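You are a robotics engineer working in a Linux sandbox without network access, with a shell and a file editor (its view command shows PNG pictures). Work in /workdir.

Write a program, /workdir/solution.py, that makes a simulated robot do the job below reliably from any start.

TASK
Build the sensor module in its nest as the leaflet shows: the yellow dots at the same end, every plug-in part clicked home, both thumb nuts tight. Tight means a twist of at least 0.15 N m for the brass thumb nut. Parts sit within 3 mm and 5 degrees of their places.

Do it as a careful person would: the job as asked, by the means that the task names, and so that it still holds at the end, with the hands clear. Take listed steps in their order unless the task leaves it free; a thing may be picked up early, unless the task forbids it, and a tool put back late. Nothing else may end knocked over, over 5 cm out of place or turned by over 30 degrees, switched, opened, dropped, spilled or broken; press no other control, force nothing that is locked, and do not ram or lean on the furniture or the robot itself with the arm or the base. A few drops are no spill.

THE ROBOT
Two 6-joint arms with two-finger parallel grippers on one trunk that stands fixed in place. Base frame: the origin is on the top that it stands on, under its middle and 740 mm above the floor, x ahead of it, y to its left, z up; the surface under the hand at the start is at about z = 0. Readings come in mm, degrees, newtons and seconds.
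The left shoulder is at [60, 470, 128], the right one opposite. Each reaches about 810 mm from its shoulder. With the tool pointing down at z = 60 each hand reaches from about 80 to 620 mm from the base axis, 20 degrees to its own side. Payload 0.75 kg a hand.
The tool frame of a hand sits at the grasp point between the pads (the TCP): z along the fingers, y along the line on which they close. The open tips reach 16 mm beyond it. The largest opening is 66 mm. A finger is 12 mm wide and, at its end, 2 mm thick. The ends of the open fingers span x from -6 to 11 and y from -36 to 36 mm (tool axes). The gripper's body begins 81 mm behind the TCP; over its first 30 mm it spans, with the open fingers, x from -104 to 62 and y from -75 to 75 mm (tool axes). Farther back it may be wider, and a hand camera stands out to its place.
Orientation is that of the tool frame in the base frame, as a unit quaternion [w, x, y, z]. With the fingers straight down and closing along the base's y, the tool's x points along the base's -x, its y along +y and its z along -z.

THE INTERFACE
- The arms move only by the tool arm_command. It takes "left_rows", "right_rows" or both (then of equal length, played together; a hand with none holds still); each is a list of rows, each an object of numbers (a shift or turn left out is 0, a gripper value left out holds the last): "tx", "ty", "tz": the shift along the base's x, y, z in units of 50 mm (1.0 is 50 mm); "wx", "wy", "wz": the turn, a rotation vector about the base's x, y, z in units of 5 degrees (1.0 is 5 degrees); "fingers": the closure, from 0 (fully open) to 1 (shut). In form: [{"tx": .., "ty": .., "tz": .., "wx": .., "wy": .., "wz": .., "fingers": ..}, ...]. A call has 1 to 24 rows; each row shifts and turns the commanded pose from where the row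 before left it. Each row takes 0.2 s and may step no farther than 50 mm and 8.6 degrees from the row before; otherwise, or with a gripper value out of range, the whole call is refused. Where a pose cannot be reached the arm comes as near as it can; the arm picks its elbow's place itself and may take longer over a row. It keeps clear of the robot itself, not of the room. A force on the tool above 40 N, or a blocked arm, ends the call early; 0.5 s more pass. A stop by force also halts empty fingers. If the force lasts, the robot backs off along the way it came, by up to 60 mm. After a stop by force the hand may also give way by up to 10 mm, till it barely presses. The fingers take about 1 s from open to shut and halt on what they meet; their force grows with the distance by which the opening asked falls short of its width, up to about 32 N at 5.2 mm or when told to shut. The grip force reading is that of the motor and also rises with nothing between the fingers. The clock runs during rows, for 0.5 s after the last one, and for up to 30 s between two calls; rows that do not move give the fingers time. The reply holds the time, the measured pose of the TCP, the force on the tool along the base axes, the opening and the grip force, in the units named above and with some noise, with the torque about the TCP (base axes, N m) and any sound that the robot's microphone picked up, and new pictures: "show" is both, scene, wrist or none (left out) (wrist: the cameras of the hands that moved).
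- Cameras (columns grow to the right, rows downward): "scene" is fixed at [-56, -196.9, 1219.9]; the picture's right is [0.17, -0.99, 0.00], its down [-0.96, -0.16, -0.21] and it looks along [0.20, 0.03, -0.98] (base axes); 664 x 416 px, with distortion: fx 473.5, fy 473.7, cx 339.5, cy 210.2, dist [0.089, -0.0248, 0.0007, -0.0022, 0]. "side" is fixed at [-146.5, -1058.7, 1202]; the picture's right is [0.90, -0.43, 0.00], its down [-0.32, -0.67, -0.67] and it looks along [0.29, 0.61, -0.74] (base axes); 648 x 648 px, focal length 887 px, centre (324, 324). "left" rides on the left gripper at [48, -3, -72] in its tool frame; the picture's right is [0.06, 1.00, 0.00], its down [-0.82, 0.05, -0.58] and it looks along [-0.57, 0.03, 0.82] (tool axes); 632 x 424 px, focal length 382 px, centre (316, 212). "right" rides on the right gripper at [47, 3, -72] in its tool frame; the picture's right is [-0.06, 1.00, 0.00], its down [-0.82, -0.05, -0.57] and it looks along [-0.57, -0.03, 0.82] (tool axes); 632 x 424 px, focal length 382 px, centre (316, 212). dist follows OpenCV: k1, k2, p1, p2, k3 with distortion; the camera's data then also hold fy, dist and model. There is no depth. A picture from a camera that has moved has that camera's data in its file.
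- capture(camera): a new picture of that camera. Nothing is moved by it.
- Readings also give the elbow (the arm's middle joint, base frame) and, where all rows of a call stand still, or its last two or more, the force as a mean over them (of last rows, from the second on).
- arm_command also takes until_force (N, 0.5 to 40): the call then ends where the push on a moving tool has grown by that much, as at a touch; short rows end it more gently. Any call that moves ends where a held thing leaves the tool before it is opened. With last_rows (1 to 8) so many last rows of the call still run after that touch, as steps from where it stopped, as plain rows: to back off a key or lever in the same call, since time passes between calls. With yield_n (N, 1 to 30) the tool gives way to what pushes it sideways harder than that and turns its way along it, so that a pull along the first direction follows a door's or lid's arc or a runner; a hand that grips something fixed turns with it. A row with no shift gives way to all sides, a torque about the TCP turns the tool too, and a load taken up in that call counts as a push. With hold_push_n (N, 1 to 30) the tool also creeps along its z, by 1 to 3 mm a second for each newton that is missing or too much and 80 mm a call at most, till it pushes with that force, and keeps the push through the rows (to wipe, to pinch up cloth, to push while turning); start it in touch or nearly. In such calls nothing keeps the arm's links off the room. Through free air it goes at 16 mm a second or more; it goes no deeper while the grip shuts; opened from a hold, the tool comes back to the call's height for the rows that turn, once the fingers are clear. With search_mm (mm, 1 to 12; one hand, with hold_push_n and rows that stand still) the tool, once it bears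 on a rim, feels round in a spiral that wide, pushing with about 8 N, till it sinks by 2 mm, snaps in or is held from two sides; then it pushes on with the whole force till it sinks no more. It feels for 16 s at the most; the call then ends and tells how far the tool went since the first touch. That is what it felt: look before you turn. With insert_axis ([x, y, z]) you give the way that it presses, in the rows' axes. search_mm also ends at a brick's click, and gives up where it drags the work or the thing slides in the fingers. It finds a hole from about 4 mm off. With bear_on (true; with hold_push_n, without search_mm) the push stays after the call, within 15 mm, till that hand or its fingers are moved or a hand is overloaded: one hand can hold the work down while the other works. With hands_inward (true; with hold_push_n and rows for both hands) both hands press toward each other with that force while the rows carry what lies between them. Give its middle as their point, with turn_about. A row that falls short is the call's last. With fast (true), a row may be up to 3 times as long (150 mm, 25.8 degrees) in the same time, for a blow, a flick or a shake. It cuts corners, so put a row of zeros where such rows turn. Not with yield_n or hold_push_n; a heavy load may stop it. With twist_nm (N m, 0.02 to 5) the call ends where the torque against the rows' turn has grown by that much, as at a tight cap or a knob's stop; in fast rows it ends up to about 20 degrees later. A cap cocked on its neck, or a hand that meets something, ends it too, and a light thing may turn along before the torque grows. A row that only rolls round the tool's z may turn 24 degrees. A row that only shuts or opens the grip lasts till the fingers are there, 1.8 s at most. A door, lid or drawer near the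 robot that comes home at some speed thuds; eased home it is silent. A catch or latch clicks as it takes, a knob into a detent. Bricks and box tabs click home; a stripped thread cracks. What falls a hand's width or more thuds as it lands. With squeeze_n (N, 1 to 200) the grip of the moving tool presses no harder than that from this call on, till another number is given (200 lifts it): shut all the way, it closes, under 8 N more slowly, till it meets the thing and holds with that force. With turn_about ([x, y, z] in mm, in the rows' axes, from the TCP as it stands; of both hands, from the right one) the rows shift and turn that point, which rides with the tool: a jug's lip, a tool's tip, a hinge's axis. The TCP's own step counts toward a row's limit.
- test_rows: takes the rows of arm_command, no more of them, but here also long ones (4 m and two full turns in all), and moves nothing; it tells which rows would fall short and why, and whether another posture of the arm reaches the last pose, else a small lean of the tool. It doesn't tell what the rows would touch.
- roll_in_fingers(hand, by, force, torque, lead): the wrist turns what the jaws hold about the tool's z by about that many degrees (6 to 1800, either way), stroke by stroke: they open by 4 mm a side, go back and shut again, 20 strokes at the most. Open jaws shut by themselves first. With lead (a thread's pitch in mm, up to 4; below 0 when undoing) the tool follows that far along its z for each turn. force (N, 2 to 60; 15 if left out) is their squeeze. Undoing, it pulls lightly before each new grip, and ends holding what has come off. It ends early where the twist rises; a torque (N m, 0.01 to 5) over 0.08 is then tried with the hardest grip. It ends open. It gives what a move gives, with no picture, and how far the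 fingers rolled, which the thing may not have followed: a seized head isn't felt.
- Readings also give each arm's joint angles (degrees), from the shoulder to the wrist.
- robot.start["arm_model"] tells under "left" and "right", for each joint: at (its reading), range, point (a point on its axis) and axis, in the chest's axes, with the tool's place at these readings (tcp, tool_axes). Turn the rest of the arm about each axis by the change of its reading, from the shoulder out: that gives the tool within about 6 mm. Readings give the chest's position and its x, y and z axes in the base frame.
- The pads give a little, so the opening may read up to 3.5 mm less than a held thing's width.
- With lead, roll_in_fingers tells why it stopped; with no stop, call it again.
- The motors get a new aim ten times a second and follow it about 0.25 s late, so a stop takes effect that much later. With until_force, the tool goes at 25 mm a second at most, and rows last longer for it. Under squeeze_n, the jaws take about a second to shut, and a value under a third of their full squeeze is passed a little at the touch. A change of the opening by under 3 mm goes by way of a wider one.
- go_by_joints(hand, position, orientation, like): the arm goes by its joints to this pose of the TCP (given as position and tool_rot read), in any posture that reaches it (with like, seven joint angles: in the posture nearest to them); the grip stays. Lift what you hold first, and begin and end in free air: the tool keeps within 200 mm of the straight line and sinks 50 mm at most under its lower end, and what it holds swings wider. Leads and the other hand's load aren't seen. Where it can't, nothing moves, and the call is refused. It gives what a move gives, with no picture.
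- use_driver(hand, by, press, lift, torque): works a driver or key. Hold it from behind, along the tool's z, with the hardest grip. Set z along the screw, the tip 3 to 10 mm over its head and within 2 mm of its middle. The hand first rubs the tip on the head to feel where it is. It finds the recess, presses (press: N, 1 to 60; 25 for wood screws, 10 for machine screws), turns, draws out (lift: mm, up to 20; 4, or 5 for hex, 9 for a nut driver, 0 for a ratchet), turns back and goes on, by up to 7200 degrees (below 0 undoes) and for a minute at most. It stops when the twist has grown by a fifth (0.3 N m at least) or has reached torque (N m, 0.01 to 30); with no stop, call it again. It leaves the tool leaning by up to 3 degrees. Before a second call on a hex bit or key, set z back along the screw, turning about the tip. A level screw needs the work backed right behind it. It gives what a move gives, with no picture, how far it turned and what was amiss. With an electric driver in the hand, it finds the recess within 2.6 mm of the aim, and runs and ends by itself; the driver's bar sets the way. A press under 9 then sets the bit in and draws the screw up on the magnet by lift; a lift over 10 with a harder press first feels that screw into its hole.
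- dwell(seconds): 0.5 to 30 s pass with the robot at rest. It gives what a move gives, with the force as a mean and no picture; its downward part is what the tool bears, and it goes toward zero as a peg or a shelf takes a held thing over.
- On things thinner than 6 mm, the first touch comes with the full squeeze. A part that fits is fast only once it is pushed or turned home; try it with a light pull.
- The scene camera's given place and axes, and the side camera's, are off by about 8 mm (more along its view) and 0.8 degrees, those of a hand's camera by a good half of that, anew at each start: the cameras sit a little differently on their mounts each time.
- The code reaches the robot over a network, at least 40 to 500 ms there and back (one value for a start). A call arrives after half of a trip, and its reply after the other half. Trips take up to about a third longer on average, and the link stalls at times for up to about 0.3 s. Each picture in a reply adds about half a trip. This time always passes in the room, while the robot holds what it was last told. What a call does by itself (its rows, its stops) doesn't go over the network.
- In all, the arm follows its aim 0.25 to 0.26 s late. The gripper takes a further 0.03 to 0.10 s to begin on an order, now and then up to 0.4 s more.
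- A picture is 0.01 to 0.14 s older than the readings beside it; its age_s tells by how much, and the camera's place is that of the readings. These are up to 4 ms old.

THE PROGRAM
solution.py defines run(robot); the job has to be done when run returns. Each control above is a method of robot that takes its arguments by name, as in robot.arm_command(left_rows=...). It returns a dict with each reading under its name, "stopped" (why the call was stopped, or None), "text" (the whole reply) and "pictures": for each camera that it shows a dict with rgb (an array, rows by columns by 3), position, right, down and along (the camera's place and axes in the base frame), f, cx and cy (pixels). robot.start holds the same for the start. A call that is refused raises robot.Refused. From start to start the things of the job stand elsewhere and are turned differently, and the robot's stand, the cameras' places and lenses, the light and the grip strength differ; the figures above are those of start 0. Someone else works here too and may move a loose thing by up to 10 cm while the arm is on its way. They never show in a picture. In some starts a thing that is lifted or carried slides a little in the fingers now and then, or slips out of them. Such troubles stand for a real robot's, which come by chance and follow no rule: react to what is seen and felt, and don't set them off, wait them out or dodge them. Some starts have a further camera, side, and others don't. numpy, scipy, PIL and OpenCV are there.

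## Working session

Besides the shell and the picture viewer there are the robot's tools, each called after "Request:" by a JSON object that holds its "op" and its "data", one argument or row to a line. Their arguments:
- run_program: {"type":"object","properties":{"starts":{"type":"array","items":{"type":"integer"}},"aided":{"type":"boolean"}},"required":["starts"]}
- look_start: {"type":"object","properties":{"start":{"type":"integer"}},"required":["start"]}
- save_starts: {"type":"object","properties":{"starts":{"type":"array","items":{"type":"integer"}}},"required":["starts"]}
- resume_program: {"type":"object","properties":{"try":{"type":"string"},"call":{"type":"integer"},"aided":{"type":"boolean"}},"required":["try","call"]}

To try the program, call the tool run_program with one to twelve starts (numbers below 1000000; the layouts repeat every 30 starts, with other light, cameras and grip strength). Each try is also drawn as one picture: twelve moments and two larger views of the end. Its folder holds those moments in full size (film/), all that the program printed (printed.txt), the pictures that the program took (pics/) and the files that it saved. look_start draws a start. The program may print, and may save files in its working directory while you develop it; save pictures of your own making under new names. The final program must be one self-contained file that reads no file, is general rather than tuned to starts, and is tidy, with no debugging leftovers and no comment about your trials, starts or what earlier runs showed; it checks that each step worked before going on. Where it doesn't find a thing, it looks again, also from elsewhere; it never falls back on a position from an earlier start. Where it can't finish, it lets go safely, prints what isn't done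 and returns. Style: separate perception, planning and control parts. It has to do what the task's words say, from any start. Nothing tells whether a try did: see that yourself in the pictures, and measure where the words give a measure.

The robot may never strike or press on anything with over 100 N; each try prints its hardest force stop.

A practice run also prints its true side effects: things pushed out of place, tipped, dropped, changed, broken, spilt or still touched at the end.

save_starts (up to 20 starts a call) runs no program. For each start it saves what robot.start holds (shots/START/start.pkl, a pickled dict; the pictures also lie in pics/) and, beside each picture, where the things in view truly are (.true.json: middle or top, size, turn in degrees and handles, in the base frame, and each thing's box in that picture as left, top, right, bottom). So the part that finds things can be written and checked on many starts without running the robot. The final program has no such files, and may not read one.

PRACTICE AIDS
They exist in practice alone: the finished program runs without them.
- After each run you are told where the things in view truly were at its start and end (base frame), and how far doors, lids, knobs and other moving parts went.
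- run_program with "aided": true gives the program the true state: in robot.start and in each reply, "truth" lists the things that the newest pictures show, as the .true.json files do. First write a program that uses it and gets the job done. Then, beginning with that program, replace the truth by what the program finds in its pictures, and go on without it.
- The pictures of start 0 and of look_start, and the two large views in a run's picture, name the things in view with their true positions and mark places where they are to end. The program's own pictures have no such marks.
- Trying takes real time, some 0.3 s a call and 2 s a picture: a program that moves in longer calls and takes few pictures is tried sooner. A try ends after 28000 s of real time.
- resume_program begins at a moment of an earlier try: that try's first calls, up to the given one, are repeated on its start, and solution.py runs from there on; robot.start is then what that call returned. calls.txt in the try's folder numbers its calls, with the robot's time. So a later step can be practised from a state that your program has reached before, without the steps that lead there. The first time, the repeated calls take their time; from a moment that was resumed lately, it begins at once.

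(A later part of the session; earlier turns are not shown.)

Request:
{"op": "run_program", "data": {
  "starts": [60,61,62,63,64,65,115,116],
  "aided": true
}}

```text
start 60: the program ran to its end; ended at 364 s after 152 calls; force stops 0; side effects: none; picture: runs/047_start60/film.png
truly, at the start (base frame, mm): circuit board middle [89.0, -280.0, 5.0], turned -172.0 degrees; clear cover middle [415.0, -524.0, 28.0], turned -89.0 degrees; spacer middle [430.0, 93.0, 7.0], turned 147.0 degrees; spacer middle [168.0, 64.0, 7.0], turned -165.0 degrees; spacer middle [284.0, 397.0, 7.0], turned 35.0 degrees; spacer middle [475.0, 244.0, 7.0], turned -13.0 degrees; terminal plug middle [244.0, 280.0, 15.0], turned 59.0 degrees; blade fuse middle [381.0, -90.0, 5.0], turned 113.0 degrees; blade fuse middle [146.0, -94.0, 5.0], turned 145.0 degrees; relay middle [164.0, -147.0, 16.0], turned -65.0 degrees; red sensor card middle [237.0, 159.0, 25.0], turned -92.0 degrees; blue sensor card middle [301.0, 308.0, 25.0], turned -92.0 degrees; yellow sensor card middle [239.0, 259.0, 25.0], turned -92.0 degrees; terminal plug middle [62.0, 175.0, 12.0], turned -12.0 degrees; brass thumb nut middle [387.0, 301.0, 16.0], turned 164.0 degrees; brass thumb nut middle [352.0, 180.0, 16.0], turned -28.0 degrees
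truly, at the end (base frame, mm): circuit board middle [89.0, -280.0, 5.0], turned -172.0 degrees; clear cover middle [319.0, -378.0, 29.0], turned 81.0 degrees; spacer middle [430.0, 93.0, 7.0], turned 147.0 degrees; spacer middle [168.0, 64.0, 7.0], turned -165.0 degrees; spacer middle [284.0, 397.0, 7.0], turned 35.0 degrees; spacer middle [475.0, 244.0, 7.0], turned -13.0 degrees; terminal plug middle [244.0, 280.0, 15.0], turned 59.0 degrees; blade fuse middle [381.0, -90.0, 5.0], turned 113.0 degrees; blade fuse middle [146.0, -94.0, 5.0], turned 145.0 degrees; relay middle [164.0, -147.0, 16.0], turned -65.0 degrees; red sensor card middle [237.0, 159.0, 25.0], turned -92.0 degrees; blue sensor card middle [301.0, 308.0, 25.0], turned -92.0 degrees; yellow sensor card middle [239.0, 259.0, 25.0], turned -92.0 degrees; terminal plug middle [62.0, 175.0, 12.0], turned -12.0 degrees; brass thumb nut middle [387.0, 301.0, 16.0], turned 164.0 degrees; brass thumb nut middle [352.0, 180.0, 16.0], turned -28.0 degrees
cover: the cover has toppled, and there is no room to turn it over
cover: the cover has toppled, and there is no room to turn it over
cover: the cover has toppled, and there is no room to turn it over
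cover: the cover has toppled, and there is no room to turn it over
SKIP cover skip

start 61: the program ran to its end; ended at 487 s after 209 calls; force stops 0; side effects: none; picture: runs/047_start61/film.png
truly, at the start (base frame, mm): circuit board middle [22.0, -265.0, 5.0], turned -149.0 degrees; clear cover middle [330.0, -478.0, 28.0], turned -88.0 degrees; spacer middle [533.0, 148.0, 7.0], turned 42.0 degrees; spacer middle [368.0, -157.0, 7.0], turned 98.0 degrees; spacer middle [72.0, 197.0, 7.0], turned -34.0 degrees; spacer middle [302.0, -200.0, 7.0], turned -21.0 degrees; terminal plug middle [332.0, 172.0, 20.0], turned 94.0 degrees; blade fuse middle [222.0, 344.0, 5.0], turned 78.0 degrees; blade fuse middle [359.0, 14.0, 5.0], turned 161.0 degrees; relay middle [335.0, 277.0, 24.0], turned -129.0 degrees; red sensor card middle [190.0, 105.0, 25.0], turned -90.0 degrees; blue sensor card middle [250.0, 255.0, 25.0], turned -90.0 degrees; yellow sensor card middle [190.0, 205.0, 25.0], turned -90.0 degrees; terminal plug middle [346.0, 138.0, 20.0], turned 50.0 degrees; brass thumb nut middle [462.0, 82.0, 8.0], turned 147.0 degrees; brass thumb nut middle [368.0, -70.0, 8.0], turned 111.0 degrees
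truly, at the end (base frame, mm): circuit board middle [22.0, -265.0, 5.0], turned -149.0 degrees; clear cover middle [344.0, -479.0, 29.0], turned -14.0 degrees; spacer middle [533.0, 148.0, 7.0], turned 42.0 degrees; spacer middle [368.0, -157.0, 7.0], turned 98.0 degrees; spacer middle [72.0, 197.0, 7.0], turned -34.0 degrees; spacer middle [302.0, -200.0, 7.0], turned -21.0 degrees; terminal plug middle [332.0, 172.0, 20.0], turned 94.0 degrees; blade fuse middle [222.0, 344.0, 5.0], turned 78.0 degrees; blade fuse middle [359.0, 14.0, 5.0], turned 161.0 degrees; relay middle [335.0, 277.0, 24.0], turned -129.0 degrees; red sensor card middle [190.0, 105.0, 25.0], turned -90.0 degrees; blue sensor card middle [250.0, 255.0, 25.0], turned -90.0 degrees; yellow sensor card middle [190.0, 205.0, 25.0], turned -90.0 degrees; terminal plug middle [346.0, 138.0, 20.0], turned 50.0 degrees; brass thumb nut middle [462.0, 82.0, 8.0], turned 147.0 degrees; brass thumb nut middle [368.0, -70.0, 8.0], turned 111.0 degrees
cover: the fingers closed to 52 mm on the cover
cover: the fingers closed to 58 mm on the cover
SKIP cover the cover can't be put in

start 62: the program ran to its end; ended at 149 s after 58 calls; force stops 0; side effects: none; picture: runs/047_start62/film.png
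truly, at the start (base frame, mm): circuit board middle [47.0, -293.0, 5.0], turned 24.0 degrees; clear cover middle [374.0, -397.0, 28.0], turned -93.0 degrees; spacer middle [71.0, 68.0, 7.0], turned 140.0 degrees; spacer middle [239.0, 208.0, 16.0], turned 0.0 degrees; spacer middle [231.0, 113.0, 6.0], turned 3.0 degrees; spacer middle [166.0, 231.0, 7.0], turned 40.0 degrees; terminal plug middle [367.0, 289.0, 20.0], turned 148.0 degrees; blade fuse middle [331.0, 408.0, 5.0], turned -10.0 degrees; blade fuse middle [365.0, -1.0, 5.0], turned 73.0 degrees; relay middle [181.0, 383.0, 16.0], turned 19.0 degrees; red sensor card middle [240.0, 155.0, 25.0], turned -90.0 degrees; blue sensor card middle [300.0, 305.0, 25.0], turned -90.0 degrees; yellow sensor card middle [240.0, 255.0, 25.0], turned -90.0 degrees; terminal plug middle [355.0, 224.0, 20.0], turned -169.0 degrees; brass thumb nut middle [482.0, 275.0, 8.0], turned 168.0 degrees; brass thumb nut middle [394.0, 234.0, 16.0], turned 113.0 degrees
truly, at the end (base frame, mm): circuit board middle [47.0, -293.0, 5.0], turned 24.0 degrees; clear cover middle [269.0, -100.0, 56.0], turned 90.0 degrees; spacer middle [71.0, 68.0, 7.0], turned 140.0 degrees; spacer middle [239.0, 208.0, 16.0], turned 0.0 degrees; spacer middle [231.0, 113.0, 6.0], turned 3.0 degrees; spacer middle [166.0, 231.0, 7.0], turned 40.0 degrees; terminal plug middle [367.0, 289.0, 20.0], turned 148.0 degrees; blade fuse middle [331.0, 408.0, 5.0], turned -10.0 degrees; blade fuse middle [365.0, -1.0, 5.0], turned 73.0 degrees; relay middle [181.0, 383.0, 16.0], turned 19.0 degrees; red sensor card middle [240.0, 155.0, 25.0], turned -90.0 degrees; blue sensor card middle [300.0, 305.0, 25.0], turned -90.0 degrees; yellow sensor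 card middle [240.0, 255.0, 25.0], turned -90.0 degrees; terminal plug middle [355.0, 224.0, 20.0], turned -169.0 degrees; brass thumb nut middle [482.0, 275.0, 8.0], turned 168.0 degrees; brass thumb nut middle [394.0, 234.0, 16.0], turned 113.0 degrees

start 63: the program ran to its end; ended at 262 s after 115 calls; force stops 0; side effects: none; picture: runs/047_start63/film.png
truly, at the start (base frame, mm): circuit board middle [8.0, -250.0, 5.0], turned 92.0 degrees; clear cover middle [340.0, -293.0, 28.0], turned 96.0 degrees; spacer middle [313.0, 140.0, 7.0], turned 76.0 degrees; spacer middle [371.0, 453.0, 7.0], turned 19.0 degrees; spacer middle [418.0, 104.0, 7.0], turned 147.0 degrees; spacer middle [307.0, -38.0, 7.0], turned -153.0 degrees; terminal plug middle [301.0, 304.0, 20.0], turned -9.0 degrees; blade fuse middle [210.0, 186.0, 13.0], turned 104.0 degrees; blade fuse middle [373.0, -72.0, 5.0], turned 137.0 degrees; relay middle [197.0, 282.0, 24.0], turned -32.0 degrees; red sensor card middle [169.0, 224.0, 25.0], turned -95.0 degrees; blue sensor card middle [243.0, 368.0, 25.0], turned -95.0 degrees; yellow sensor card middle [179.0, 323.0, 25.0], turned -95.0 degrees; terminal plug middle [284.0, 150.0, 7.0], turned 102.0 degrees; brass thumb nut middle [486.0, 298.0, 8.0], turned 171.0 degrees; brass thumb nut middle [362.0, 91.0, 8.0], turned 135.0 degrees
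truly, at the end (base frame, mm): circuit board middle [8.0, -250.0, 5.0], turned 92.0 degrees; clear cover middle [348.0, -278.0, 29.0], turned -99.0 degrees; spacer middle [313.0, 140.0, 7.0], turned 76.0 degrees; spacer middle [371.0, 453.0, 7.0], turned 19.0 degrees; spacer middle [418.0, 104.0, 7.0], turned 147.0 degrees; spacer middle [307.0, -38.0, 7.0], turned -153.0 degrees; terminal plug middle [301.0, 304.0, 20.0], turned -9.0 degrees; blade fuse middle [210.0, 186.0, 13.0], turned 104.0 degrees; blade fuse middle [373.0, -72.0, 5.0], turned 137.0 degrees; relay middle [197.0, 282.0, 24.0], turned -32.0 degrees; red sensor card middle [169.0, 224.0, 25.0], turned -95.0 degrees; blue sensor card middle [243.0, 368.0, 25.0], turned -95.0 degrees; yellow sensor card middle [179.0, 323.0, 25.0], turned -95.0 degrees; terminal plug middle [284.0, 150.0, 7.0], turned 102.0 degrees; brass thumb nut middle [486.0, 298.0, 8.0], turned 171.0 degrees; brass thumb nut middle [362.0, 91.0, 8.0], turned 135.0 degrees
cover: the cover has toppled, and there is no room to turn it over
cover: the cover has toppled, and there is no room to turn it over
cover: the cover has toppled, and there is no room to turn it over
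cover: the cover has toppled, and there is no room to turn it over
SKIP cover skip

start 64: the program ran to its end; ended at 83 s after 32 calls; force stops 0; side effects: none; picture: runs/047_start64/film.png
truly, at the start (base frame, mm): circuit board middle [44.0, -223.0, 7.0], turned 26.0 degrees; clear cover middle [473.0, -395.0, 28.0], turned 0.0 degrees; spacer middle [334.0, -41.0, 7.0], turned -155.0 degrees; spacer middle [292.0, 520.0, 7.0], turned 117.0 degrees; spacer middle [182.0, -21.0, 7.0], turned -134.0 degrees; spacer middle [110.0, 50.0, 7.0], turned 40.0 degrees; terminal plug middle [131.0, 330.0, 12.0], turned 131.0 degrees; blade fuse middle [355.0, 390.0, 13.0], turned 108.0 degrees; blade fuse middle [394.0, 132.0, 5.0], turned 42.0 degrees; relay middle [515.0, 471.0, 16.0], turned 93.0 degrees; red sensor card middle [240.0, 255.0, 25.0], turned -90.0 degrees; blue sensor card middle [300.0, 405.0, 25.0], turned -90.0 degrees; yellow sensor card middle [240.0, 355.0, 25.0], turned -90.0 degrees; terminal plug middle [161.0, 237.0, 12.0], turned -7.0 degrees; brass thumb nut middle [409.0, 363.0, 16.0], turned 61.0 degrees; brass thumb nut middle [331.0, 326.0, 16.0], turned -68.0 degrees
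truly, at the end (base frame, mm): circuit board middle [44.0, -223.0, 7.0], turned 26.0 degrees; clear cover middle [494.0, -488.0, 28.0], turned 0.0 degrees; spacer middle [334.0, -41.0, 7.0], turned -155.0 degrees; spacer middle [292.0, 520.0, 7.0], turned 117.0 degrees; spacer middle [182.0, -21.0, 7.0], turned -134.0 degrees; spacer middle [110.0, 50.0, 7.0], turned 40.0 degrees; terminal plug middle [131.0, 330.0, 12.0], turned 131.0 degrees; blade fuse middle [355.0, 390.0, 13.0], turned 108.0 degrees; blade fuse middle [394.0, 132.0, 5.0], turned 42.0 degrees; relay middle [515.0, 471.0, 16.0], turned 93.0 degrees; red sensor card middle [240.0, 255.0, 25.0], turned -90.0 degrees; blue sensor card middle [300.0, 405.0, 25.0], turned -90.0 degrees; yellow sensor card middle [240.0, 355.0, 25.0], turned -90.0 degrees; terminal plug middle [161.0, 237.0, 12.0], turned -7.0 degrees; brass thumb nut middle [409.0, 363.0, 16.0], turned 61.0 degrees; brass thumb nut middle [331.0, 326.0, 16.0], turned -68.0 degrees
Setback("the cover isn't where it was seen") left ['cover']

start 65: the program ran to its end; ended at 154 s after 65 calls; force stops 0; side effects: none; picture: runs/047_start65/film.png
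truly, at the start (base frame, mm): circuit board middle [100.0, -292.0, 14.0], turned -161.0 degrees; clear cover middle [480.0, -366.0, 28.0], turned -175.0 degrees; spacer middle [432.0, 390.0, 6.0], turned -93.0 degrees; spacer middle [80.0, 226.0, 7.0], turned -130.0 degrees; spacer middle [384.0, -65.0, 7.0], turned -112.0 degrees; spacer middle [253.0, 492.0, 7.0], turned 59.0 degrees; terminal plug middle [382.0, 470.0, 7.0], turned 101.0 degrees; blade fuse middle [210.0, 486.0, 5.0], turned 5.0 degrees; blade fuse middle [469.0, 52.0, 5.0], turned -33.0 degrees; relay middle [310.0, 471.0, 7.0], turned 65.0 degrees; red sensor card middle [240.0, 255.0, 25.0], turned -90.0 degrees; blue sensor card middle [300.0, 405.0, 25.0], turned -90.0 degrees; yellow sensor card middle [240.0, 355.0, 25.0], turned -90.0 degrees; terminal plug middle [300.0, 305.0, 21.0], turned -90.0 degrees; brass thumb nut middle [477.0, 342.0, 8.0], turned 101.0 degrees; brass thumb nut middle [575.0, 223.0, 8.0], turned -47.0 degrees
truly, at the end (base frame, mm): circuit board middle [100.0, -292.0, 14.0], turned -161.0 degrees; clear cover middle [269.0, 1.0, 56.0], turned 90.0 degrees; spacer middle [432.0, 390.0, 6.0], turned -93.0 degrees; spacer middle [80.0, 226.0, 7.0], turned -130.0 degrees; spacer middle [384.0, -65.0, 7.0], turned -112.0 degrees; spacer middle [253.0, 492.0, 7.0], turned 59.0 degrees; terminal plug middle [382.0, 470.0, 7.0], turned 101.0 degrees; blade fuse middle [210.0, 486.0, 5.0], turned 5.0 degrees; blade fuse middle [469.0, 52.0, 5.0], turned -33.0 degrees; relay middle [310.0, 471.0, 7.0], turned 65.0 degrees; red sensor card middle [240.0, 255.0, 25.0], turned -90.0 degrees; blue sensor card middle [300.0, 405.0, 25.0], turned -90.0 degrees;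 yellow sensor card middle [240.0, 355.0, 25.0], turned -90.0 degrees; terminal plug middle [300.0, 305.0, 21.0], turned -90.0 degrees; brass thumb nut middle [477.0, 342.0, 8.0], turned 101.0 degrees; brass thumb nut middle [575.0, 223.0, 8.0], turned -47.0 degrees

start 115: the program ran to its end; ended at 416 s after 211 calls; force stops 0; side effects: none; picture: runs/047_start115/film.png
truly, at the start (base frame, mm): circuit board middle [148.0, -274.0, 5.0], turned -68.0 degrees; clear cover middle [502.0, -398.0, 28.0], turned 157.0 degrees; spacer middle [480.0, 446.0, 7.0], turned -148.0 degrees; spacer middle [358.0, -28.0, 7.0], turned -24.0 degrees; spacer middle [411.0, 417.0, 15.0], turned -82.0 degrees; spacer middle [283.0, 375.0, 15.0], turned 163.0 degrees; terminal plug middle [339.0, 347.0, 15.0], turned -8.0 degrees; blade fuse middle [135.0, 65.0, 5.0], turned -5.0 degrees; blade fuse middle [399.0, -124.0, 5.0], turned 58.0 degrees; relay middle [314.0, 485.0, 14.0], turned -179.0 degrees; red sensor card middle [248.0, 250.0, 25.0], turned -88.0 degrees; blue sensor card middle [301.0, 402.0, 25.0], turned -88.0 degrees; yellow sensor card middle [243.0, 350.0, 25.0], turned -88.0 degrees; terminal plug middle [257.0, 192.0, 7.0], turned -107.0 degrees; brass thumb nut middle [513.0, 208.0, 8.0], turned -105.0 degrees; brass thumb nut middle [456.0, 162.0, 8.0], turned -115.0 degrees
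truly, at the end (base frame, mm): circuit board middle [148.0, -274.0, 5.0], turned -68.0 degrees; clear cover middle [490.0, -389.0, 29.0], turned -141.0 degrees; spacer middle [480.0, 446.0, 7.0], turned -148.0 degrees; spacer middle [358.0, -28.0, 7.0], turned -24.0 degrees; spacer middle [411.0, 417.0, 15.0], turned -82.0 degrees; spacer middle [283.0, 375.0, 15.0], turned 163.0 degrees; terminal plug middle [339.0, 347.0, 15.0], turned -8.0 degrees; blade fuse middle [135.0, 65.0, 5.0], turned -5.0 degrees; blade fuse middle [399.0, -124.0, 5.0], turned 58.0 degrees; relay middle [314.0, 485.0, 14.0], turned -179.0 degrees; red sensor card middle [248.0, 250.0, 25.0], turned -88.0 degrees; blue sensor card middle [301.0, 402.0, 25.0], turned -88.0 degrees; yellow sensor card middle [243.0, 350.0, 25.0], turned -88.0 degrees; terminal plug middle [257.0, 192.0, 7.0], turned -107.0 degrees; brass thumb nut middle [513.0, 208.0, 8.0], turned -105.0 degrees; brass thumb nut middle [456.0, 162.0, 8.0], turned -115.0 degrees
cover: the cover has slipped
SKIP cover the cover can't be put in

start 116: the program ran to its end; ended at 234 s after 95 calls; force stops 0; side effects: none; picture: runs/047_start116/film.png
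truly, at the start (base frame, mm): circuit board middle [110.0, -247.0, 5.0], turned -73.0 degrees; clear cover middle [515.0, -345.0, 28.0], turned 136.0 degrees; spacer middle [92.0, 318.0, 7.0], turned 56.0 degrees; spacer middle [274.0, 502.0, 7.0], turned -22.0 degrees; spacer middle [486.0, 470.0, 7.0], turned 52.0 degrees; spacer middle [414.0, 316.0, 15.0], turned -97.0 degrees; terminal plug middle [321.0, 332.0, 20.0], turned 16.0 degrees; blade fuse middle [46.0, 98.0, 5.0], turned 78.0 degrees; blade fuse middle [550.0, 268.0, 5.0], turned -29.0 degrees; relay middle [423.0, 64.0, 16.0], turned -26.0 degrees; red sensor card middle [240.0, 255.0, 25.0], turned -90.0 degrees; blue sensor card middle [300.0, 405.0, 25.0], turned -90.0 degrees; yellow sensor card middle [240.0, 355.0, 25.0], turned -90.0 degrees; terminal plug middle [372.0, 189.0, 7.0], turned -129.0 degrees; brass thumb nut middle [563.0, 389.0, 8.0], turned -58.0 degrees; brass thumb nut middle [477.0, 305.0, 8.0], turned 47.0 degrees
truly, at the end (base frame, mm): circuit board middle [110.0, -247.0, 5.0], turned -73.0 degrees; clear cover middle [433.0, -328.0, 28.0], turned -137.0 degrees; spacer middle [92.0, 318.0, 7.0], turned 56.0 degrees; spacer middle [274.0, 502.0, 7.0], turned -22.0 degrees; spacer middle [486.0, 470.0, 7.0], turned 52.0 degrees; spacer middle [414.0, 316.0, 15.0], turned -97.0 degrees; terminal plug middle [321.0, 332.0, 20.0], turned 16.0 degrees; blade fuse middle [46.0, 98.0, 5.0], turned 78.0 degrees; blade fuse middle [550.0, 268.0, 5.0], turned -29.0 degrees; relay middle [423.0, 64.0, 16.0], turned -26.0 degrees; red sensor card middle [240.0, 255.0, 25.0], turned -90.0 degrees; blue sensor card middle [300.0, 405.0, 25.0], turned -90.0 degrees; yellow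 sensor card middle [240.0, 355.0, 25.0], turned -90.0 degrees; terminal plug middle [372.0, 189.0, 7.0], turned -129.0 degrees; brass thumb nut middle [563.0, 389.0, 8.0], turned -58.0 degrees; brass thumb nut middle [477.0, 305.0, 8.0], turned 47.0 degrees
cover: the cover has slipped
cover: no grasp brings the cover to its place
cover: no grasp brings the cover to its place
cover: no grasp brings the cover to its place
SKIP cover skip
```

```bash
cd /workdir; for s in 60 61 62 63 65 115 116; do echo == $s; grep -E 'SUPPORTS|TURN|TRUE|SETBACK|TOPPLED|DROPPED|inspected|plan ' runs/047_start$s/log.txt | cut -c1-130 | sed 's/ was .*//' | head -42; done
```

```text
== 60
  SUPPORTS [0.53, 0.36, 0.41, 0.41]
  inspected cover ('[ 411.8 -525.2    1.5] tilt0.2 yaw90.8', 0.0)
  TRUE [415.0, -524.0, 28.0] tilt 0 yaw -89.0 [0.0, 55.0]
  TURN ('right', 0, np.int64(0)) [ 411.8 -525.3    0. ] tilt0.0 yaw20.0 joints [ 22.  18. 128. -72.  68.  54.] cpu0.1
TOPPLED
  SUPPORTS [0.51, 0.54, 0.68, 0.47]
  inspected cover ('[ 404.8 -503.1   -3.6] tilt2.2 yaw-158.9', 0.0)
  TRUE [406.0, -503.0, 29.0] tilt 90 yaw -159.0 [0.0, 58.0]
  TURN ('right', 0, np.int64(0)) [ 404.7 -504.1    0. ] tilt0.0 yaw20.0 joints [ 26.  19. 128. -69.  70.  54.] cpu0.1
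  SUPPORTS [0.51, 0.66, 0.51, 0.5]
  inspected cover None
  TRUE [400.0, -465.0, 31.0] tilt 91 yaw 28.0 [-1.0, 64.0]
  SUPPORTS [0.37, 0.48, 0.47, 0.38]
  inspected cover ('[ 396.9 -467.    -1.2] tilt0.4 yaw27.9', 0.0)
  TRUE [400.0, -465.0, 31.0] tilt 91 yaw 28.0 [-1.0, 64.0]
  TURN ('right', 0, np.int64(0)) [ 397.  -466.8    0. ] tilt0.0 yaw40.0 joints [ 33.  13. 139. -82.  62.  58.] cpu0.1
  SUPPORTS [0.49, 0.63, 0.44, 0.45]
  inspected cover ('[ 384.3 -447.8   -5.7] tilt2.1 yaw42.1', 0.0)
  TRUE [384.0, -449.0, 29.0] tilt 90 yaw 43.0 [0.0, 58.0]
  TURN ('right', 0, np.int64(0)) [ 385.1 -448.5    0. ] tilt0.0 yaw40.0 joints [ 38.  13. 139. -78.  65.  58.] cpu0.1
  SUPPORTS [0.44, 0.61, 0.47, 0.43]
  inspected cover ('[ 390.9 -445.5    0.7] tilt1.4 yaw47.3', 0.0)
  TRUE [394.0, -444.0, 29.0] tilt 90 yaw 48.0 [0.0, 58.0]
  TURN ('right', 0, np.int64(0)) [ 390.6 -444.9    0. ] tilt0.0 yaw40.0 joints [ 38.  14. 137. -77.  65.  58.] cpu0.1
  SUPPORTS [0.45, 0.61, 0.43, 0.45]
  inspected cover ('[ 396.  -442.8    2. ] tilt1.5 yaw46.6', 0.0)
  TRUE [399.0, -440.0, 29.0] tilt 90 yaw 47.0 [0.0, 58.0]
  TURN ('right', 0, np.int64(0)) [ 395.5 -442.3    0. ] tilt0.0 yaw40.0 joints [ 37.  14. 136. -77.  65.  57.] cpu0.1
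  SUPPORTS [0.05, 0.03, 0.08, 0.02]
  inspected cover None
  TRUE [346.0, -383.0, 28.0] tilt 180 yaw 77.0 [0.0, 55.0]
  SUPPORTS [0.38, 0.41, 0.4, 0.54]
  inspected cover ('[ 343.3 -383.6    2.5] tilt1.7 yaw77.1', 0.0)
  TRUE [346.0, -383.0, 28.0] tilt 180 yaw 77.0 [0.0, 55.0]
  TURN ('right', 0, np.int64(20)) [ 342.9 -384.3    0. ] tilt0.0 yaw80.0 joints [ 56.  10. 147. -81.  65.  54.] cpu0.0
  SUPPORTS [0.41, 0.58, 0.4, 0.38]
  inspected cover None
  TRUE [319.0, -378.0, 29.0] tilt 90 yaw 81.0 [0.0, 58.0]
  SUPPORTS [0.4, 0.51, 0.45, 0.39]
  inspected cover ('[ 318.7 -380.4    0.1] tilt0.1 yaw80.7', 0.0)
  TRUE [319.0, -378.0, 29.0] tilt 90 yaw 81.0 [0.0, 58.0]
SETBACK the cover has toppled, and there is no room to turn it over
== 61
  SUPPORTS [0.56, 0.36, 0.46, 0.39]
  inspected cover ('[ 323.5 -476.5    0.4] tilt0.3 yaw91.6', 0.0)
  TRUE [330.0, -478.0, 28.0] tilt 0 yaw -88.0 [0.0, 55.0]
  TURN ('right', 0, np.int64(10)) [ 323.3 -476.6    0. ] tilt0.0 yaw-100.0 joints [-10.  34.  98.  10. 109.  93.] cpu0.3
  SUPPORTS [0.4, 0.4, 0.5, 0.42]
  inspected cover ('[ 336.1 -475.1    1.4] tilt2.4 yaw78.6', 0.0)
  TRUE [342.0, -478.0, 29.0] tilt 90 yaw 78.0 [0.0, 58.0]
  TURN ('right', 0, np.int64(10)) [ 335.  -475.4    0. ] tilt0.0 yaw140.0 joints [-41.  12. 141.  66.  71. -57.] cpu0.1
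TOPPLED
  SUPPORTS [0.37, 0.44, 0.36, 0.51]
  inspected cover ('[ 324.9 -482.5   -2.5] tilt0.4 yaw142.5', 0.0)
  TRUE [330.0, -483.0, 28.0] tilt 180 yaw -37.0 [0.0, 55.0]
  TURN ('right', 0, np.int64(10)) [ 325.  -482.3    0. ] tilt0.0 yaw140.0 joints [-44.  12. 142.  64.  72. -58.] cpu0.1
  SUPPORTS [0.44, 0.62, 0.42, 0.39]
  inspected cover ('[ 318.3 -492.7   -4.5] tilt1.1 yaw138.2', 0.0)
  TRUE [323.0, -494.0, 31.0] tilt 90 yaw -42.0 [-1.0, 63.0]
  TURN ('right', 0, np.int64(0)) [ 318.7 -492.4    0. ] tilt0.0 yaw-100.0 joints [ -8.  34.  98.   2. 110.  92.] cpu0.4
  SUPPORTS [0.37, 0.42, 0.34, 0.29]
  inspected cover ('[ 327.4 -494.6    1.6] tilt1.8 yaw-95.5', 0.0)
  TRUE [335.0, -496.0, 29.0] tilt 90 yaw 86.0 [0.0, 58.0]
  plan right 0 0 final cost0.0+0.0 open66,66 tilt2,0 cpu0.0
SETBACK the fingers closed to 52 mm on the cover
  SUPPORTS [0.41, 0.63, 0.57, 0.36]
  inspected cover ('[ 329.2 -495.9   -2.6] tilt0.9 yaw-94.4', 0.0)
  TRUE [336.0, -496.0, 29.0] tilt 90 yaw 86.0 [0.0, 58.0]
  TURN ('right', 0, np.int64(0)) [ 329.2 -496.3    0. ] tilt0.0 yaw160.0 joints [-44.  15. 136.  56.  77. 118.] cpu0.1
  SUPPORTS [0.39, 0.5, 0.5, 0.38]
  inspected cover ('[ 322.2 -487.9   -3.1] tilt0.9 yaw-20.4', 0.0)
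  TRUE [330.0, -489.0, 29.0] tilt 90 yaw -20.0 [0.0, 58.0]
  TURN ('right', 0, np.int64(10)) [ 322.6 -488.3    0. ] tilt0.0 yaw140.0 joints [-45.  12. 142.  63.  73. -58.] cpu0.1
  SUPPORTS [0.42, 0.53, 0.4, 0.5]
  inspected cover ('[ 303.2 -502.    -3.2] tilt3.5 yaw141.1', 0.0)
  TRUE [310.0, -502.0, 28.0] tilt 180 yaw 141.0 [0.0, 55.0]
  TURN ('right', 0, np.int64(0)) [ 304.8 -501.3    0. ] tilt0.0 yaw-120.0 joints [-17.  31. 103.  12. 107.  99.] cpu0.2
SETBACK the fingers closed to 58 mm on the cover
  SUPPORTS [0.44, 0.43, 0.41, 0.52]
  inspected cover ('[ 306.8 -502.6    1.8] tilt1.1 yaw140.7', 0.0)
  TRUE [311.0, -502.0, 28.0] tilt 180 yaw 141.0 [0.0, 55.0]
  TURN ('right', 0, np.int64(0)) [ 306.8 -503.1    0. ] tilt0.0 yaw-120.0 joints [-18.  31. 103.  11. 107.  99.] cpu0.1
  SUPPORTS [0.44, 0.54, 0.45, 0.42]
  inspected cover ('[ 321.  -508.     2.6] tilt2.1 yaw-119.9', 0.0)
  TRUE [326.0, -512.0, 29.0] tilt 90 yaw -120.0 [0.0, 58.0]
== 62
  SUPPORTS [0.6, 0.46, 0.46, 0.45]
  inspected cover ('[ 369.  -400.6   -0.3] tilt0.2 yaw87.5', 0.0)
  TRUE [374.0, -397.0, 28.0] tilt 0 yaw -93.0 [0.0, 55.0]
DROPPED
  SUPPORTS [0.54, 0.39, 0.41, 0.45]
  inspected cover ('[ 364.6 -403.6   -0.7] tilt0.5 yaw87.9', 0.0)
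  TRUE [368.0, -402.0, 28.0] tilt 0 yaw -92.0 [0.0, 55.0]
  plan right 0 0 final cost0.0+0.0 open66,66 tilt1,0 cpu0.1
  TRUE [269.0, -100.0, 56.0] tilt 0 yaw 90.0 [28.0, 83.0]
== 63
  SUPPORTS [0.64, 0.46, 0.5, 0.48]
  inspected cover ('[ 341.7 -293.4   -0.2] tilt0.1 yaw95.9', 0.0)
  TRUE [340.0, -293.0, 28.0] tilt 0 yaw 96.0 [0.0, 55.0]
  TURN ('right', 0, np.int64(0)) [ 341.6 -293.5    0. ] tilt0.0 yaw-120.0 joints [ 11.  35.  97.  36. 101. 120.] cpu0.1
TOPPLED
  SUPPORTS [0.41, 0.38, 0.55, 0.39]
  inspected cover ('[ 347.5 -296.9    0.8] tilt2.0 yaw59.6', 0.0)
  TRUE [347.0, -299.0, 29.0] tilt 90 yaw -121.0 [0.0, 58.0]
  TURN ('right', 0, np.int64(0)) [ 346.5 -297.     0. ] tilt0.0 yaw40.0 joints [ 61.  23. 118. -57.  80.  54.] cpu0.1
  SUPPORTS [0.49, 0.65, 0.48, 0.51]
  inspected cover ('[ 344.1 -300.2   -1.3] tilt0.9 yaw40.2', 0.0)
  TRUE [345.0, -300.0, 29.0] tilt 90 yaw -140.0 [0.0, 58.0]
  TURN ('right', 0, np.int64(0)) [ 344.2 -299.8    0. ] tilt0.0 yaw40.0 joints [ 61.  23. 119. -57.  80.  55.] cpu0.1
  SUPPORTS [0.46, 0.65, 0.49, 0.46]
  inspected cover ('[ 332.2 -282.3   -4.7] tilt1.7 yaw39.5', 0.0)
  TRUE [331.0, -283.0, 29.0] tilt 90 yaw -141.0 [0.0, 58.0]
  TURN ('right', 0, np.int64(10)) [ 332.4 -283.2    0. ] tilt0.0 yaw-100.0 joints [ 15.  36.  93.  33. 105. 113.] cpu0.0
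  SUPPORTS [0.4, 0.5, 0.45, 0.39]
  inspected cover ('[ 344.9 -279.3   -0.1] tilt2.8 yaw-111.9', 0.0)
  TRUE [345.0, -281.0, 29.0] tilt 90 yaw 67.0 [0.0, 58.0]
  TURN ('right', 0, np.int64(0)) [ 343.6 -279.9    0. ] tilt0.0 yaw80.0 joints [ 65.  11. 143. -90.  59.  60.] cpu0.1
  SUPPORTS [0.44, 0.58, 0.39, 0.44]
  inspected cover ('[ 349.1 -279.5    0.9] tilt2.0 yaw81.0', 0.0)
  TRUE [348.0, -278.0, 29.0] tilt 90 yaw -99.0 [0.0, 58.0]
SETBACK the cover has toppled, and there is no room to turn it over
  SUPPORTS [0.45, 0.61, 0.4, 0.46]
  inspected cover ('[ 349.7 -279.1   -0.7] tilt0.9 yaw81.1', 0.0)
  TRUE [348.0, -278.0, 29.0] tilt 90 yaw -99.0 [0.0, 58.0]
SETBACK the cover has toppled, and there is no room to turn it over
  SUPPORTS [0.46, 0.61, 0.4, 0.46]
  inspected cover ('[ 349.7 -279.3   -0.7] tilt0.9 yaw81.1', 0.0)
  TRUE [348.0, -278.0, 29.0] tilt 90 yaw -99.0 [0.0, 58.0]
SETBACK the cover has toppled, and there is no room to turn it over
  SUPPORTS [0.45, 0.6, 0.4, 0.46]
  inspected cover ('[ 350.  -279.1   -0.7] tilt0.9 yaw81.1', 0.0)
  TRUE [348.0, -278.0, 29.0] tilt 90 yaw -99.0 [0.0, 58.0]
SETBACK the cover has toppled, and there is no room to turn it over
== 65
  SUPPORTS [0.69, 0.5, 0.48, 0.61]
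  inspected cover ('[ 487.5 -365.1    0.4] tilt0.7 yaw4.8', 0.0)
  TRUE [480.0, -366.0, 28.0] tilt 0 yaw -175.0 [0.0, 55.0]
DROPPED
  SUPPORTS [0.61, 0.5, 0.49, 0.49]
  inspected cover ('[ 466.3 -355.8   -1.1] tilt0.9 yaw10.2', 0.0)
  TRUE [456.0, -357.0, 28.0] tilt 0 yaw -170.0 [0.0, 55.0]
  plan right 0 0 final cost0.0+0.0 open66,66 tilt1,0 cpu0.1
  TRUE [269.0, 1.0, 56.0] tilt 0 yaw 90.0 [28.0, 83.0]
== 115
  SUPPORTS [0.58, 0.47, 0.47, 0.44]
  inspected cover ('[ 500.3 -392.6    0.9] tilt0.5 yaw157.6', 0.0)
  TRUE [502.0, -398.0, 28.0] tilt 0 yaw 157.0 [0.0, 55.0]
  TURN ('right', 0, np.int64(0)) [ 500.2 -392.4    0. ] tilt0.0 yaw40.0 joints [ 34.  28. 110. -74.  66.  43.] cpu0.1
  SUPPORTS [0.5, 0.53, 0.66, 0.44]
  inspected cover ('[ 490.7 -378.7   -3.2] tilt1.8 yaw-140.1', 0.0)
  TRUE [492.0, -386.0, 29.0] tilt 90 yaw 39.0 [0.0, 58.0]
  TURN ('right', 0, np.int64(0)) [ 490.8 -379.6    0. ] tilt0.0 yaw40.0 joints [ 36.  28. 110. -73.  67.  44.] cpu0.2
TOPPLED
  SUPPORTS [0.45, 0.51, 0.45, 0.53]
  inspected cover ('[ 474.4 -360.9   -3.7] tilt1.9 yaw40.5', 0.0)
  TRUE [477.0, -366.0, 28.0] tilt 180 yaw 40.0 [0.0, 55.0]
  TURN ('right', 0, np.int64(0)) [ 474.9 -361.7    0. ] tilt0.0 yaw-160.0 joints [ -8.  39.  87.  52.  93. 135.] cpu0.1
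  SUPPORTS [0.41, 0.5, 0.42, 0.38]
  inspected cover ('[ 482.4 -375.6    6.5] tilt3.4 yaw-159.0', 0.0)
  TRUE [484.0, -382.0, 29.0] tilt 90 yaw -160.0 [0.0, 58.0]
  TURN ('right', 0, np.int64(0)) [ 481.7 -374.1    0. ] tilt0.0 yaw40.0 joints [  38.   26.  113.  -72.   68. -135.] cpu0.2
SETBACK the cover has slipped
  SUPPORTS [0.46, 0.33, 0.33, 0.52]
  inspected cover None
  TRUE [495.0, -413.0, 28.0] tilt 180 yaw -164.0 [0.0, 55.0]
  SUPPORTS [0.38, 0.5, 0.37, 0.54]
  inspected cover ('[ 492.9 -406.3    0.3] tilt0.4 yaw17.2', 0.0)
  TRUE [495.0, -413.0, 28.0] tilt 180 yaw -164.0 [0.0, 55.0]
  TURN ('right', 0, np.int64(0)) [ 493.  -406.5    0. ] tilt0.0 yaw40.0 joints [ 33.  26. 114. -76.  65.  45.] cpu0.1
  SUPPORTS [0.45, 0.57, 0.5, 0.32]
  inspected cover None
  TRUE [479.0, -391.0, 29.0] tilt 90 yaw -140.0 [0.0, 58.0]
  SUPPORTS [0.33, 0.54, 0.44, 0.34]
  inspected cover ('[ 476.5 -385.3    0.4] tilt0.2 yaw40.9', 0.0)
  TRUE [479.0, -391.0, 29.0] tilt 90 yaw -140.0 [0.0, 58.0]
  TURN ('right', 0, np.int64(0)) [ 476.4 -385.4    0. ] tilt0.0 yaw40.0 joints [ 37.  26. 114. -73.  67.  46.] cpu0.1
  SUPPORTS [0.49, 0.63, 0.52, 0.51]
  inspected cover ('[ 477.7 -389.     0.4] tilt0.6 yaw39.6', 0.0)
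  TRUE [480.0, -394.0, 29.0] tilt 90 yaw -141.0 [0.0, 58.0]
  TURN ('right', 0, np.int64(0)) [ 477.7 -388.8    0. ] tilt0.0 yaw40.0 joints [ 36.  26. 114. -74.  67.  46.] cpu0.1
  SUPPORTS [0.46, 0.58, 0.54, 0.42]
  inspected cover ('[ 467.5 -371.1   -2.4] tilt1.6 yaw39.6', 0.0)
  TRUE [469.0, -378.0, 29.0] tilt 90 yaw -141.0 [0.0, 58.0]
  TURN ('right', 0, np.int64(0)) [ 467.5 -372.     0. ] tilt0.0 yaw40.0 joints [ 39.  26. 114. -71.  69.  46.] cpu0.1
  SUPPORTS [0.49, 0.59, 0.49, 0.5]
  inspected cover ('[ 475.  -378.5    2. ] tilt1.7 yaw44.2', 0.0)
== 116
  SUPPORTS [0.57, 0.46, 0.4, 0.37]
  inspected cover ('[ 512.1 -341.4    1. ] tilt0.5 yaw135.9', 0.0)
  TRUE [515.0, -345.0, 28.0] tilt 0 yaw 136.0 [0.0, 55.0]
DROPPED
  SUPPORTS [0.06, 0.38, 0.57, 0.4]
  inspected cover None
  TRUE [485.0, -359.0, 29.0] tilt 90 yaw 165.0 [0.0, 58.0]
  SUPPORTS [0.36, 0.43, 0.55, 0.33]
  inspected cover ('[ 483.9 -356.4    1. ] tilt0.1 yaw-15.6', 0.0)
  TRUE [485.0, -359.0, 29.0] tilt 90 yaw 165.0 [0.0, 58.0]
  TURN ('right', 0, np.int64(0)) [ 483.9 -356.4    0. ] tilt0.0 yaw60.0 joints [ 38.  21. 123. -90.  55.  48.] cpu0.1
  SUPPORTS [0.35, 0.55, 0.35, 0.27]
  inspected cover None
  TRUE [455.0, -343.0, 29.0] tilt 90 yaw -117.0 [0.0, 58.0]
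  SUPPORTS [0.24, 0.27, 0.33, 0.18]
  inspected cover None
  TRUE [455.0, -343.0, 29.0] tilt 90 yaw -117.0 [0.0, 58.0]
  SUPPORTS [0.47, 0.65, 0.44, 0.5]
  inspected cover ('[ 451.9 -340.1   -0.4] tilt0.4 yaw62.8', 0.0)
  TRUE [455.0, -343.0, 29.0] tilt 90 yaw -117.0 [0.0, 58.0]
  TURN ('right', 0, np.int64(0)) [ 451.8 -340.3    0. ] tilt0.0 yaw40.0 joints [ 44.  27. 111. -68.  72.  46.] cpu0.1
  SUPPORTS [0.48, 0.62, 0.52, 0.48]
  inspected cover ('[ 450.1 -345.8   -0.9] tilt0.4 yaw40.4', 0.0)
  TRUE [454.0, -349.0, 29.0] tilt 90 yaw -139.0 [0.0, 58.0]
  TURN ('right', 0, np.int64(0)) [ 450.3 -345.8    0. ] tilt0.0 yaw0.0 joints [ 38.  43.  80. -45. 101.  48.] cpu0.1
SETBACK the cover has slipped
  SUPPORTS [0.44, 0.46, 0.44, 0.53]
  inspected cover None
  TRUE [433.0, -328.0, 28.0] tilt 180 yaw -137.0 [0.0, 55.0]
  SUPPORTS [0.24, 0.25, 0.3, 0.25]
  inspected cover None
  TRUE [433.0, -328.0, 28.0] tilt 180 yaw -137.0 [0.0, 55.0]
  SUPPORTS [0.37, 0.38, 0.38, 0.36]
  inspected cover ('[ 468.6 -288.    -0.5] tilt1.5 yaw42.9', 0.0)
  TRUE [433.0, -328.0, 28.0] tilt 180 yaw -137.0 [0.0, 55.0]
SETBACK no grasp brings the cover to its place
  SUPPORTS [0.36, 0.38, 0.38, 0.36]
  inspected cover ('[ 468.6 -287.6   -0.5] tilt1.6 yaw43.0', 0.0)
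  TRUE [433.0, -328.0, 28.0] tilt 180 yaw -137.0 [0.0, 55.0]
SETBACK no grasp brings the cover to its place
  SUPPORTS [0.37, 0.38, 0.39, 0.37]
  inspected cover ('[ 468.7 -288.    -0.5] tilt1.5 yaw43.1', 0.0)
```

```bash
cd /workdir && ls && ls src && wc -l src/* | tail -1
```

```text
bak
dev
mk.sh
mont.py
pics
runs
shots
solution.py
src
start0
truth.py
a_geometry.py
b1_solid.py
b2_models.py
c1_fit.py
c2_hand.py
c3_layout.py
c4_calibration.py
c5_parts.py
c5b_held.py
c6_bench.py
d1_kinematics.py
d2_clearance.py
d3_grasps.py
e1_arm.py
f1_look.py
f2_handle.py
f3_fit.py
g_job.py
  2645 total
```

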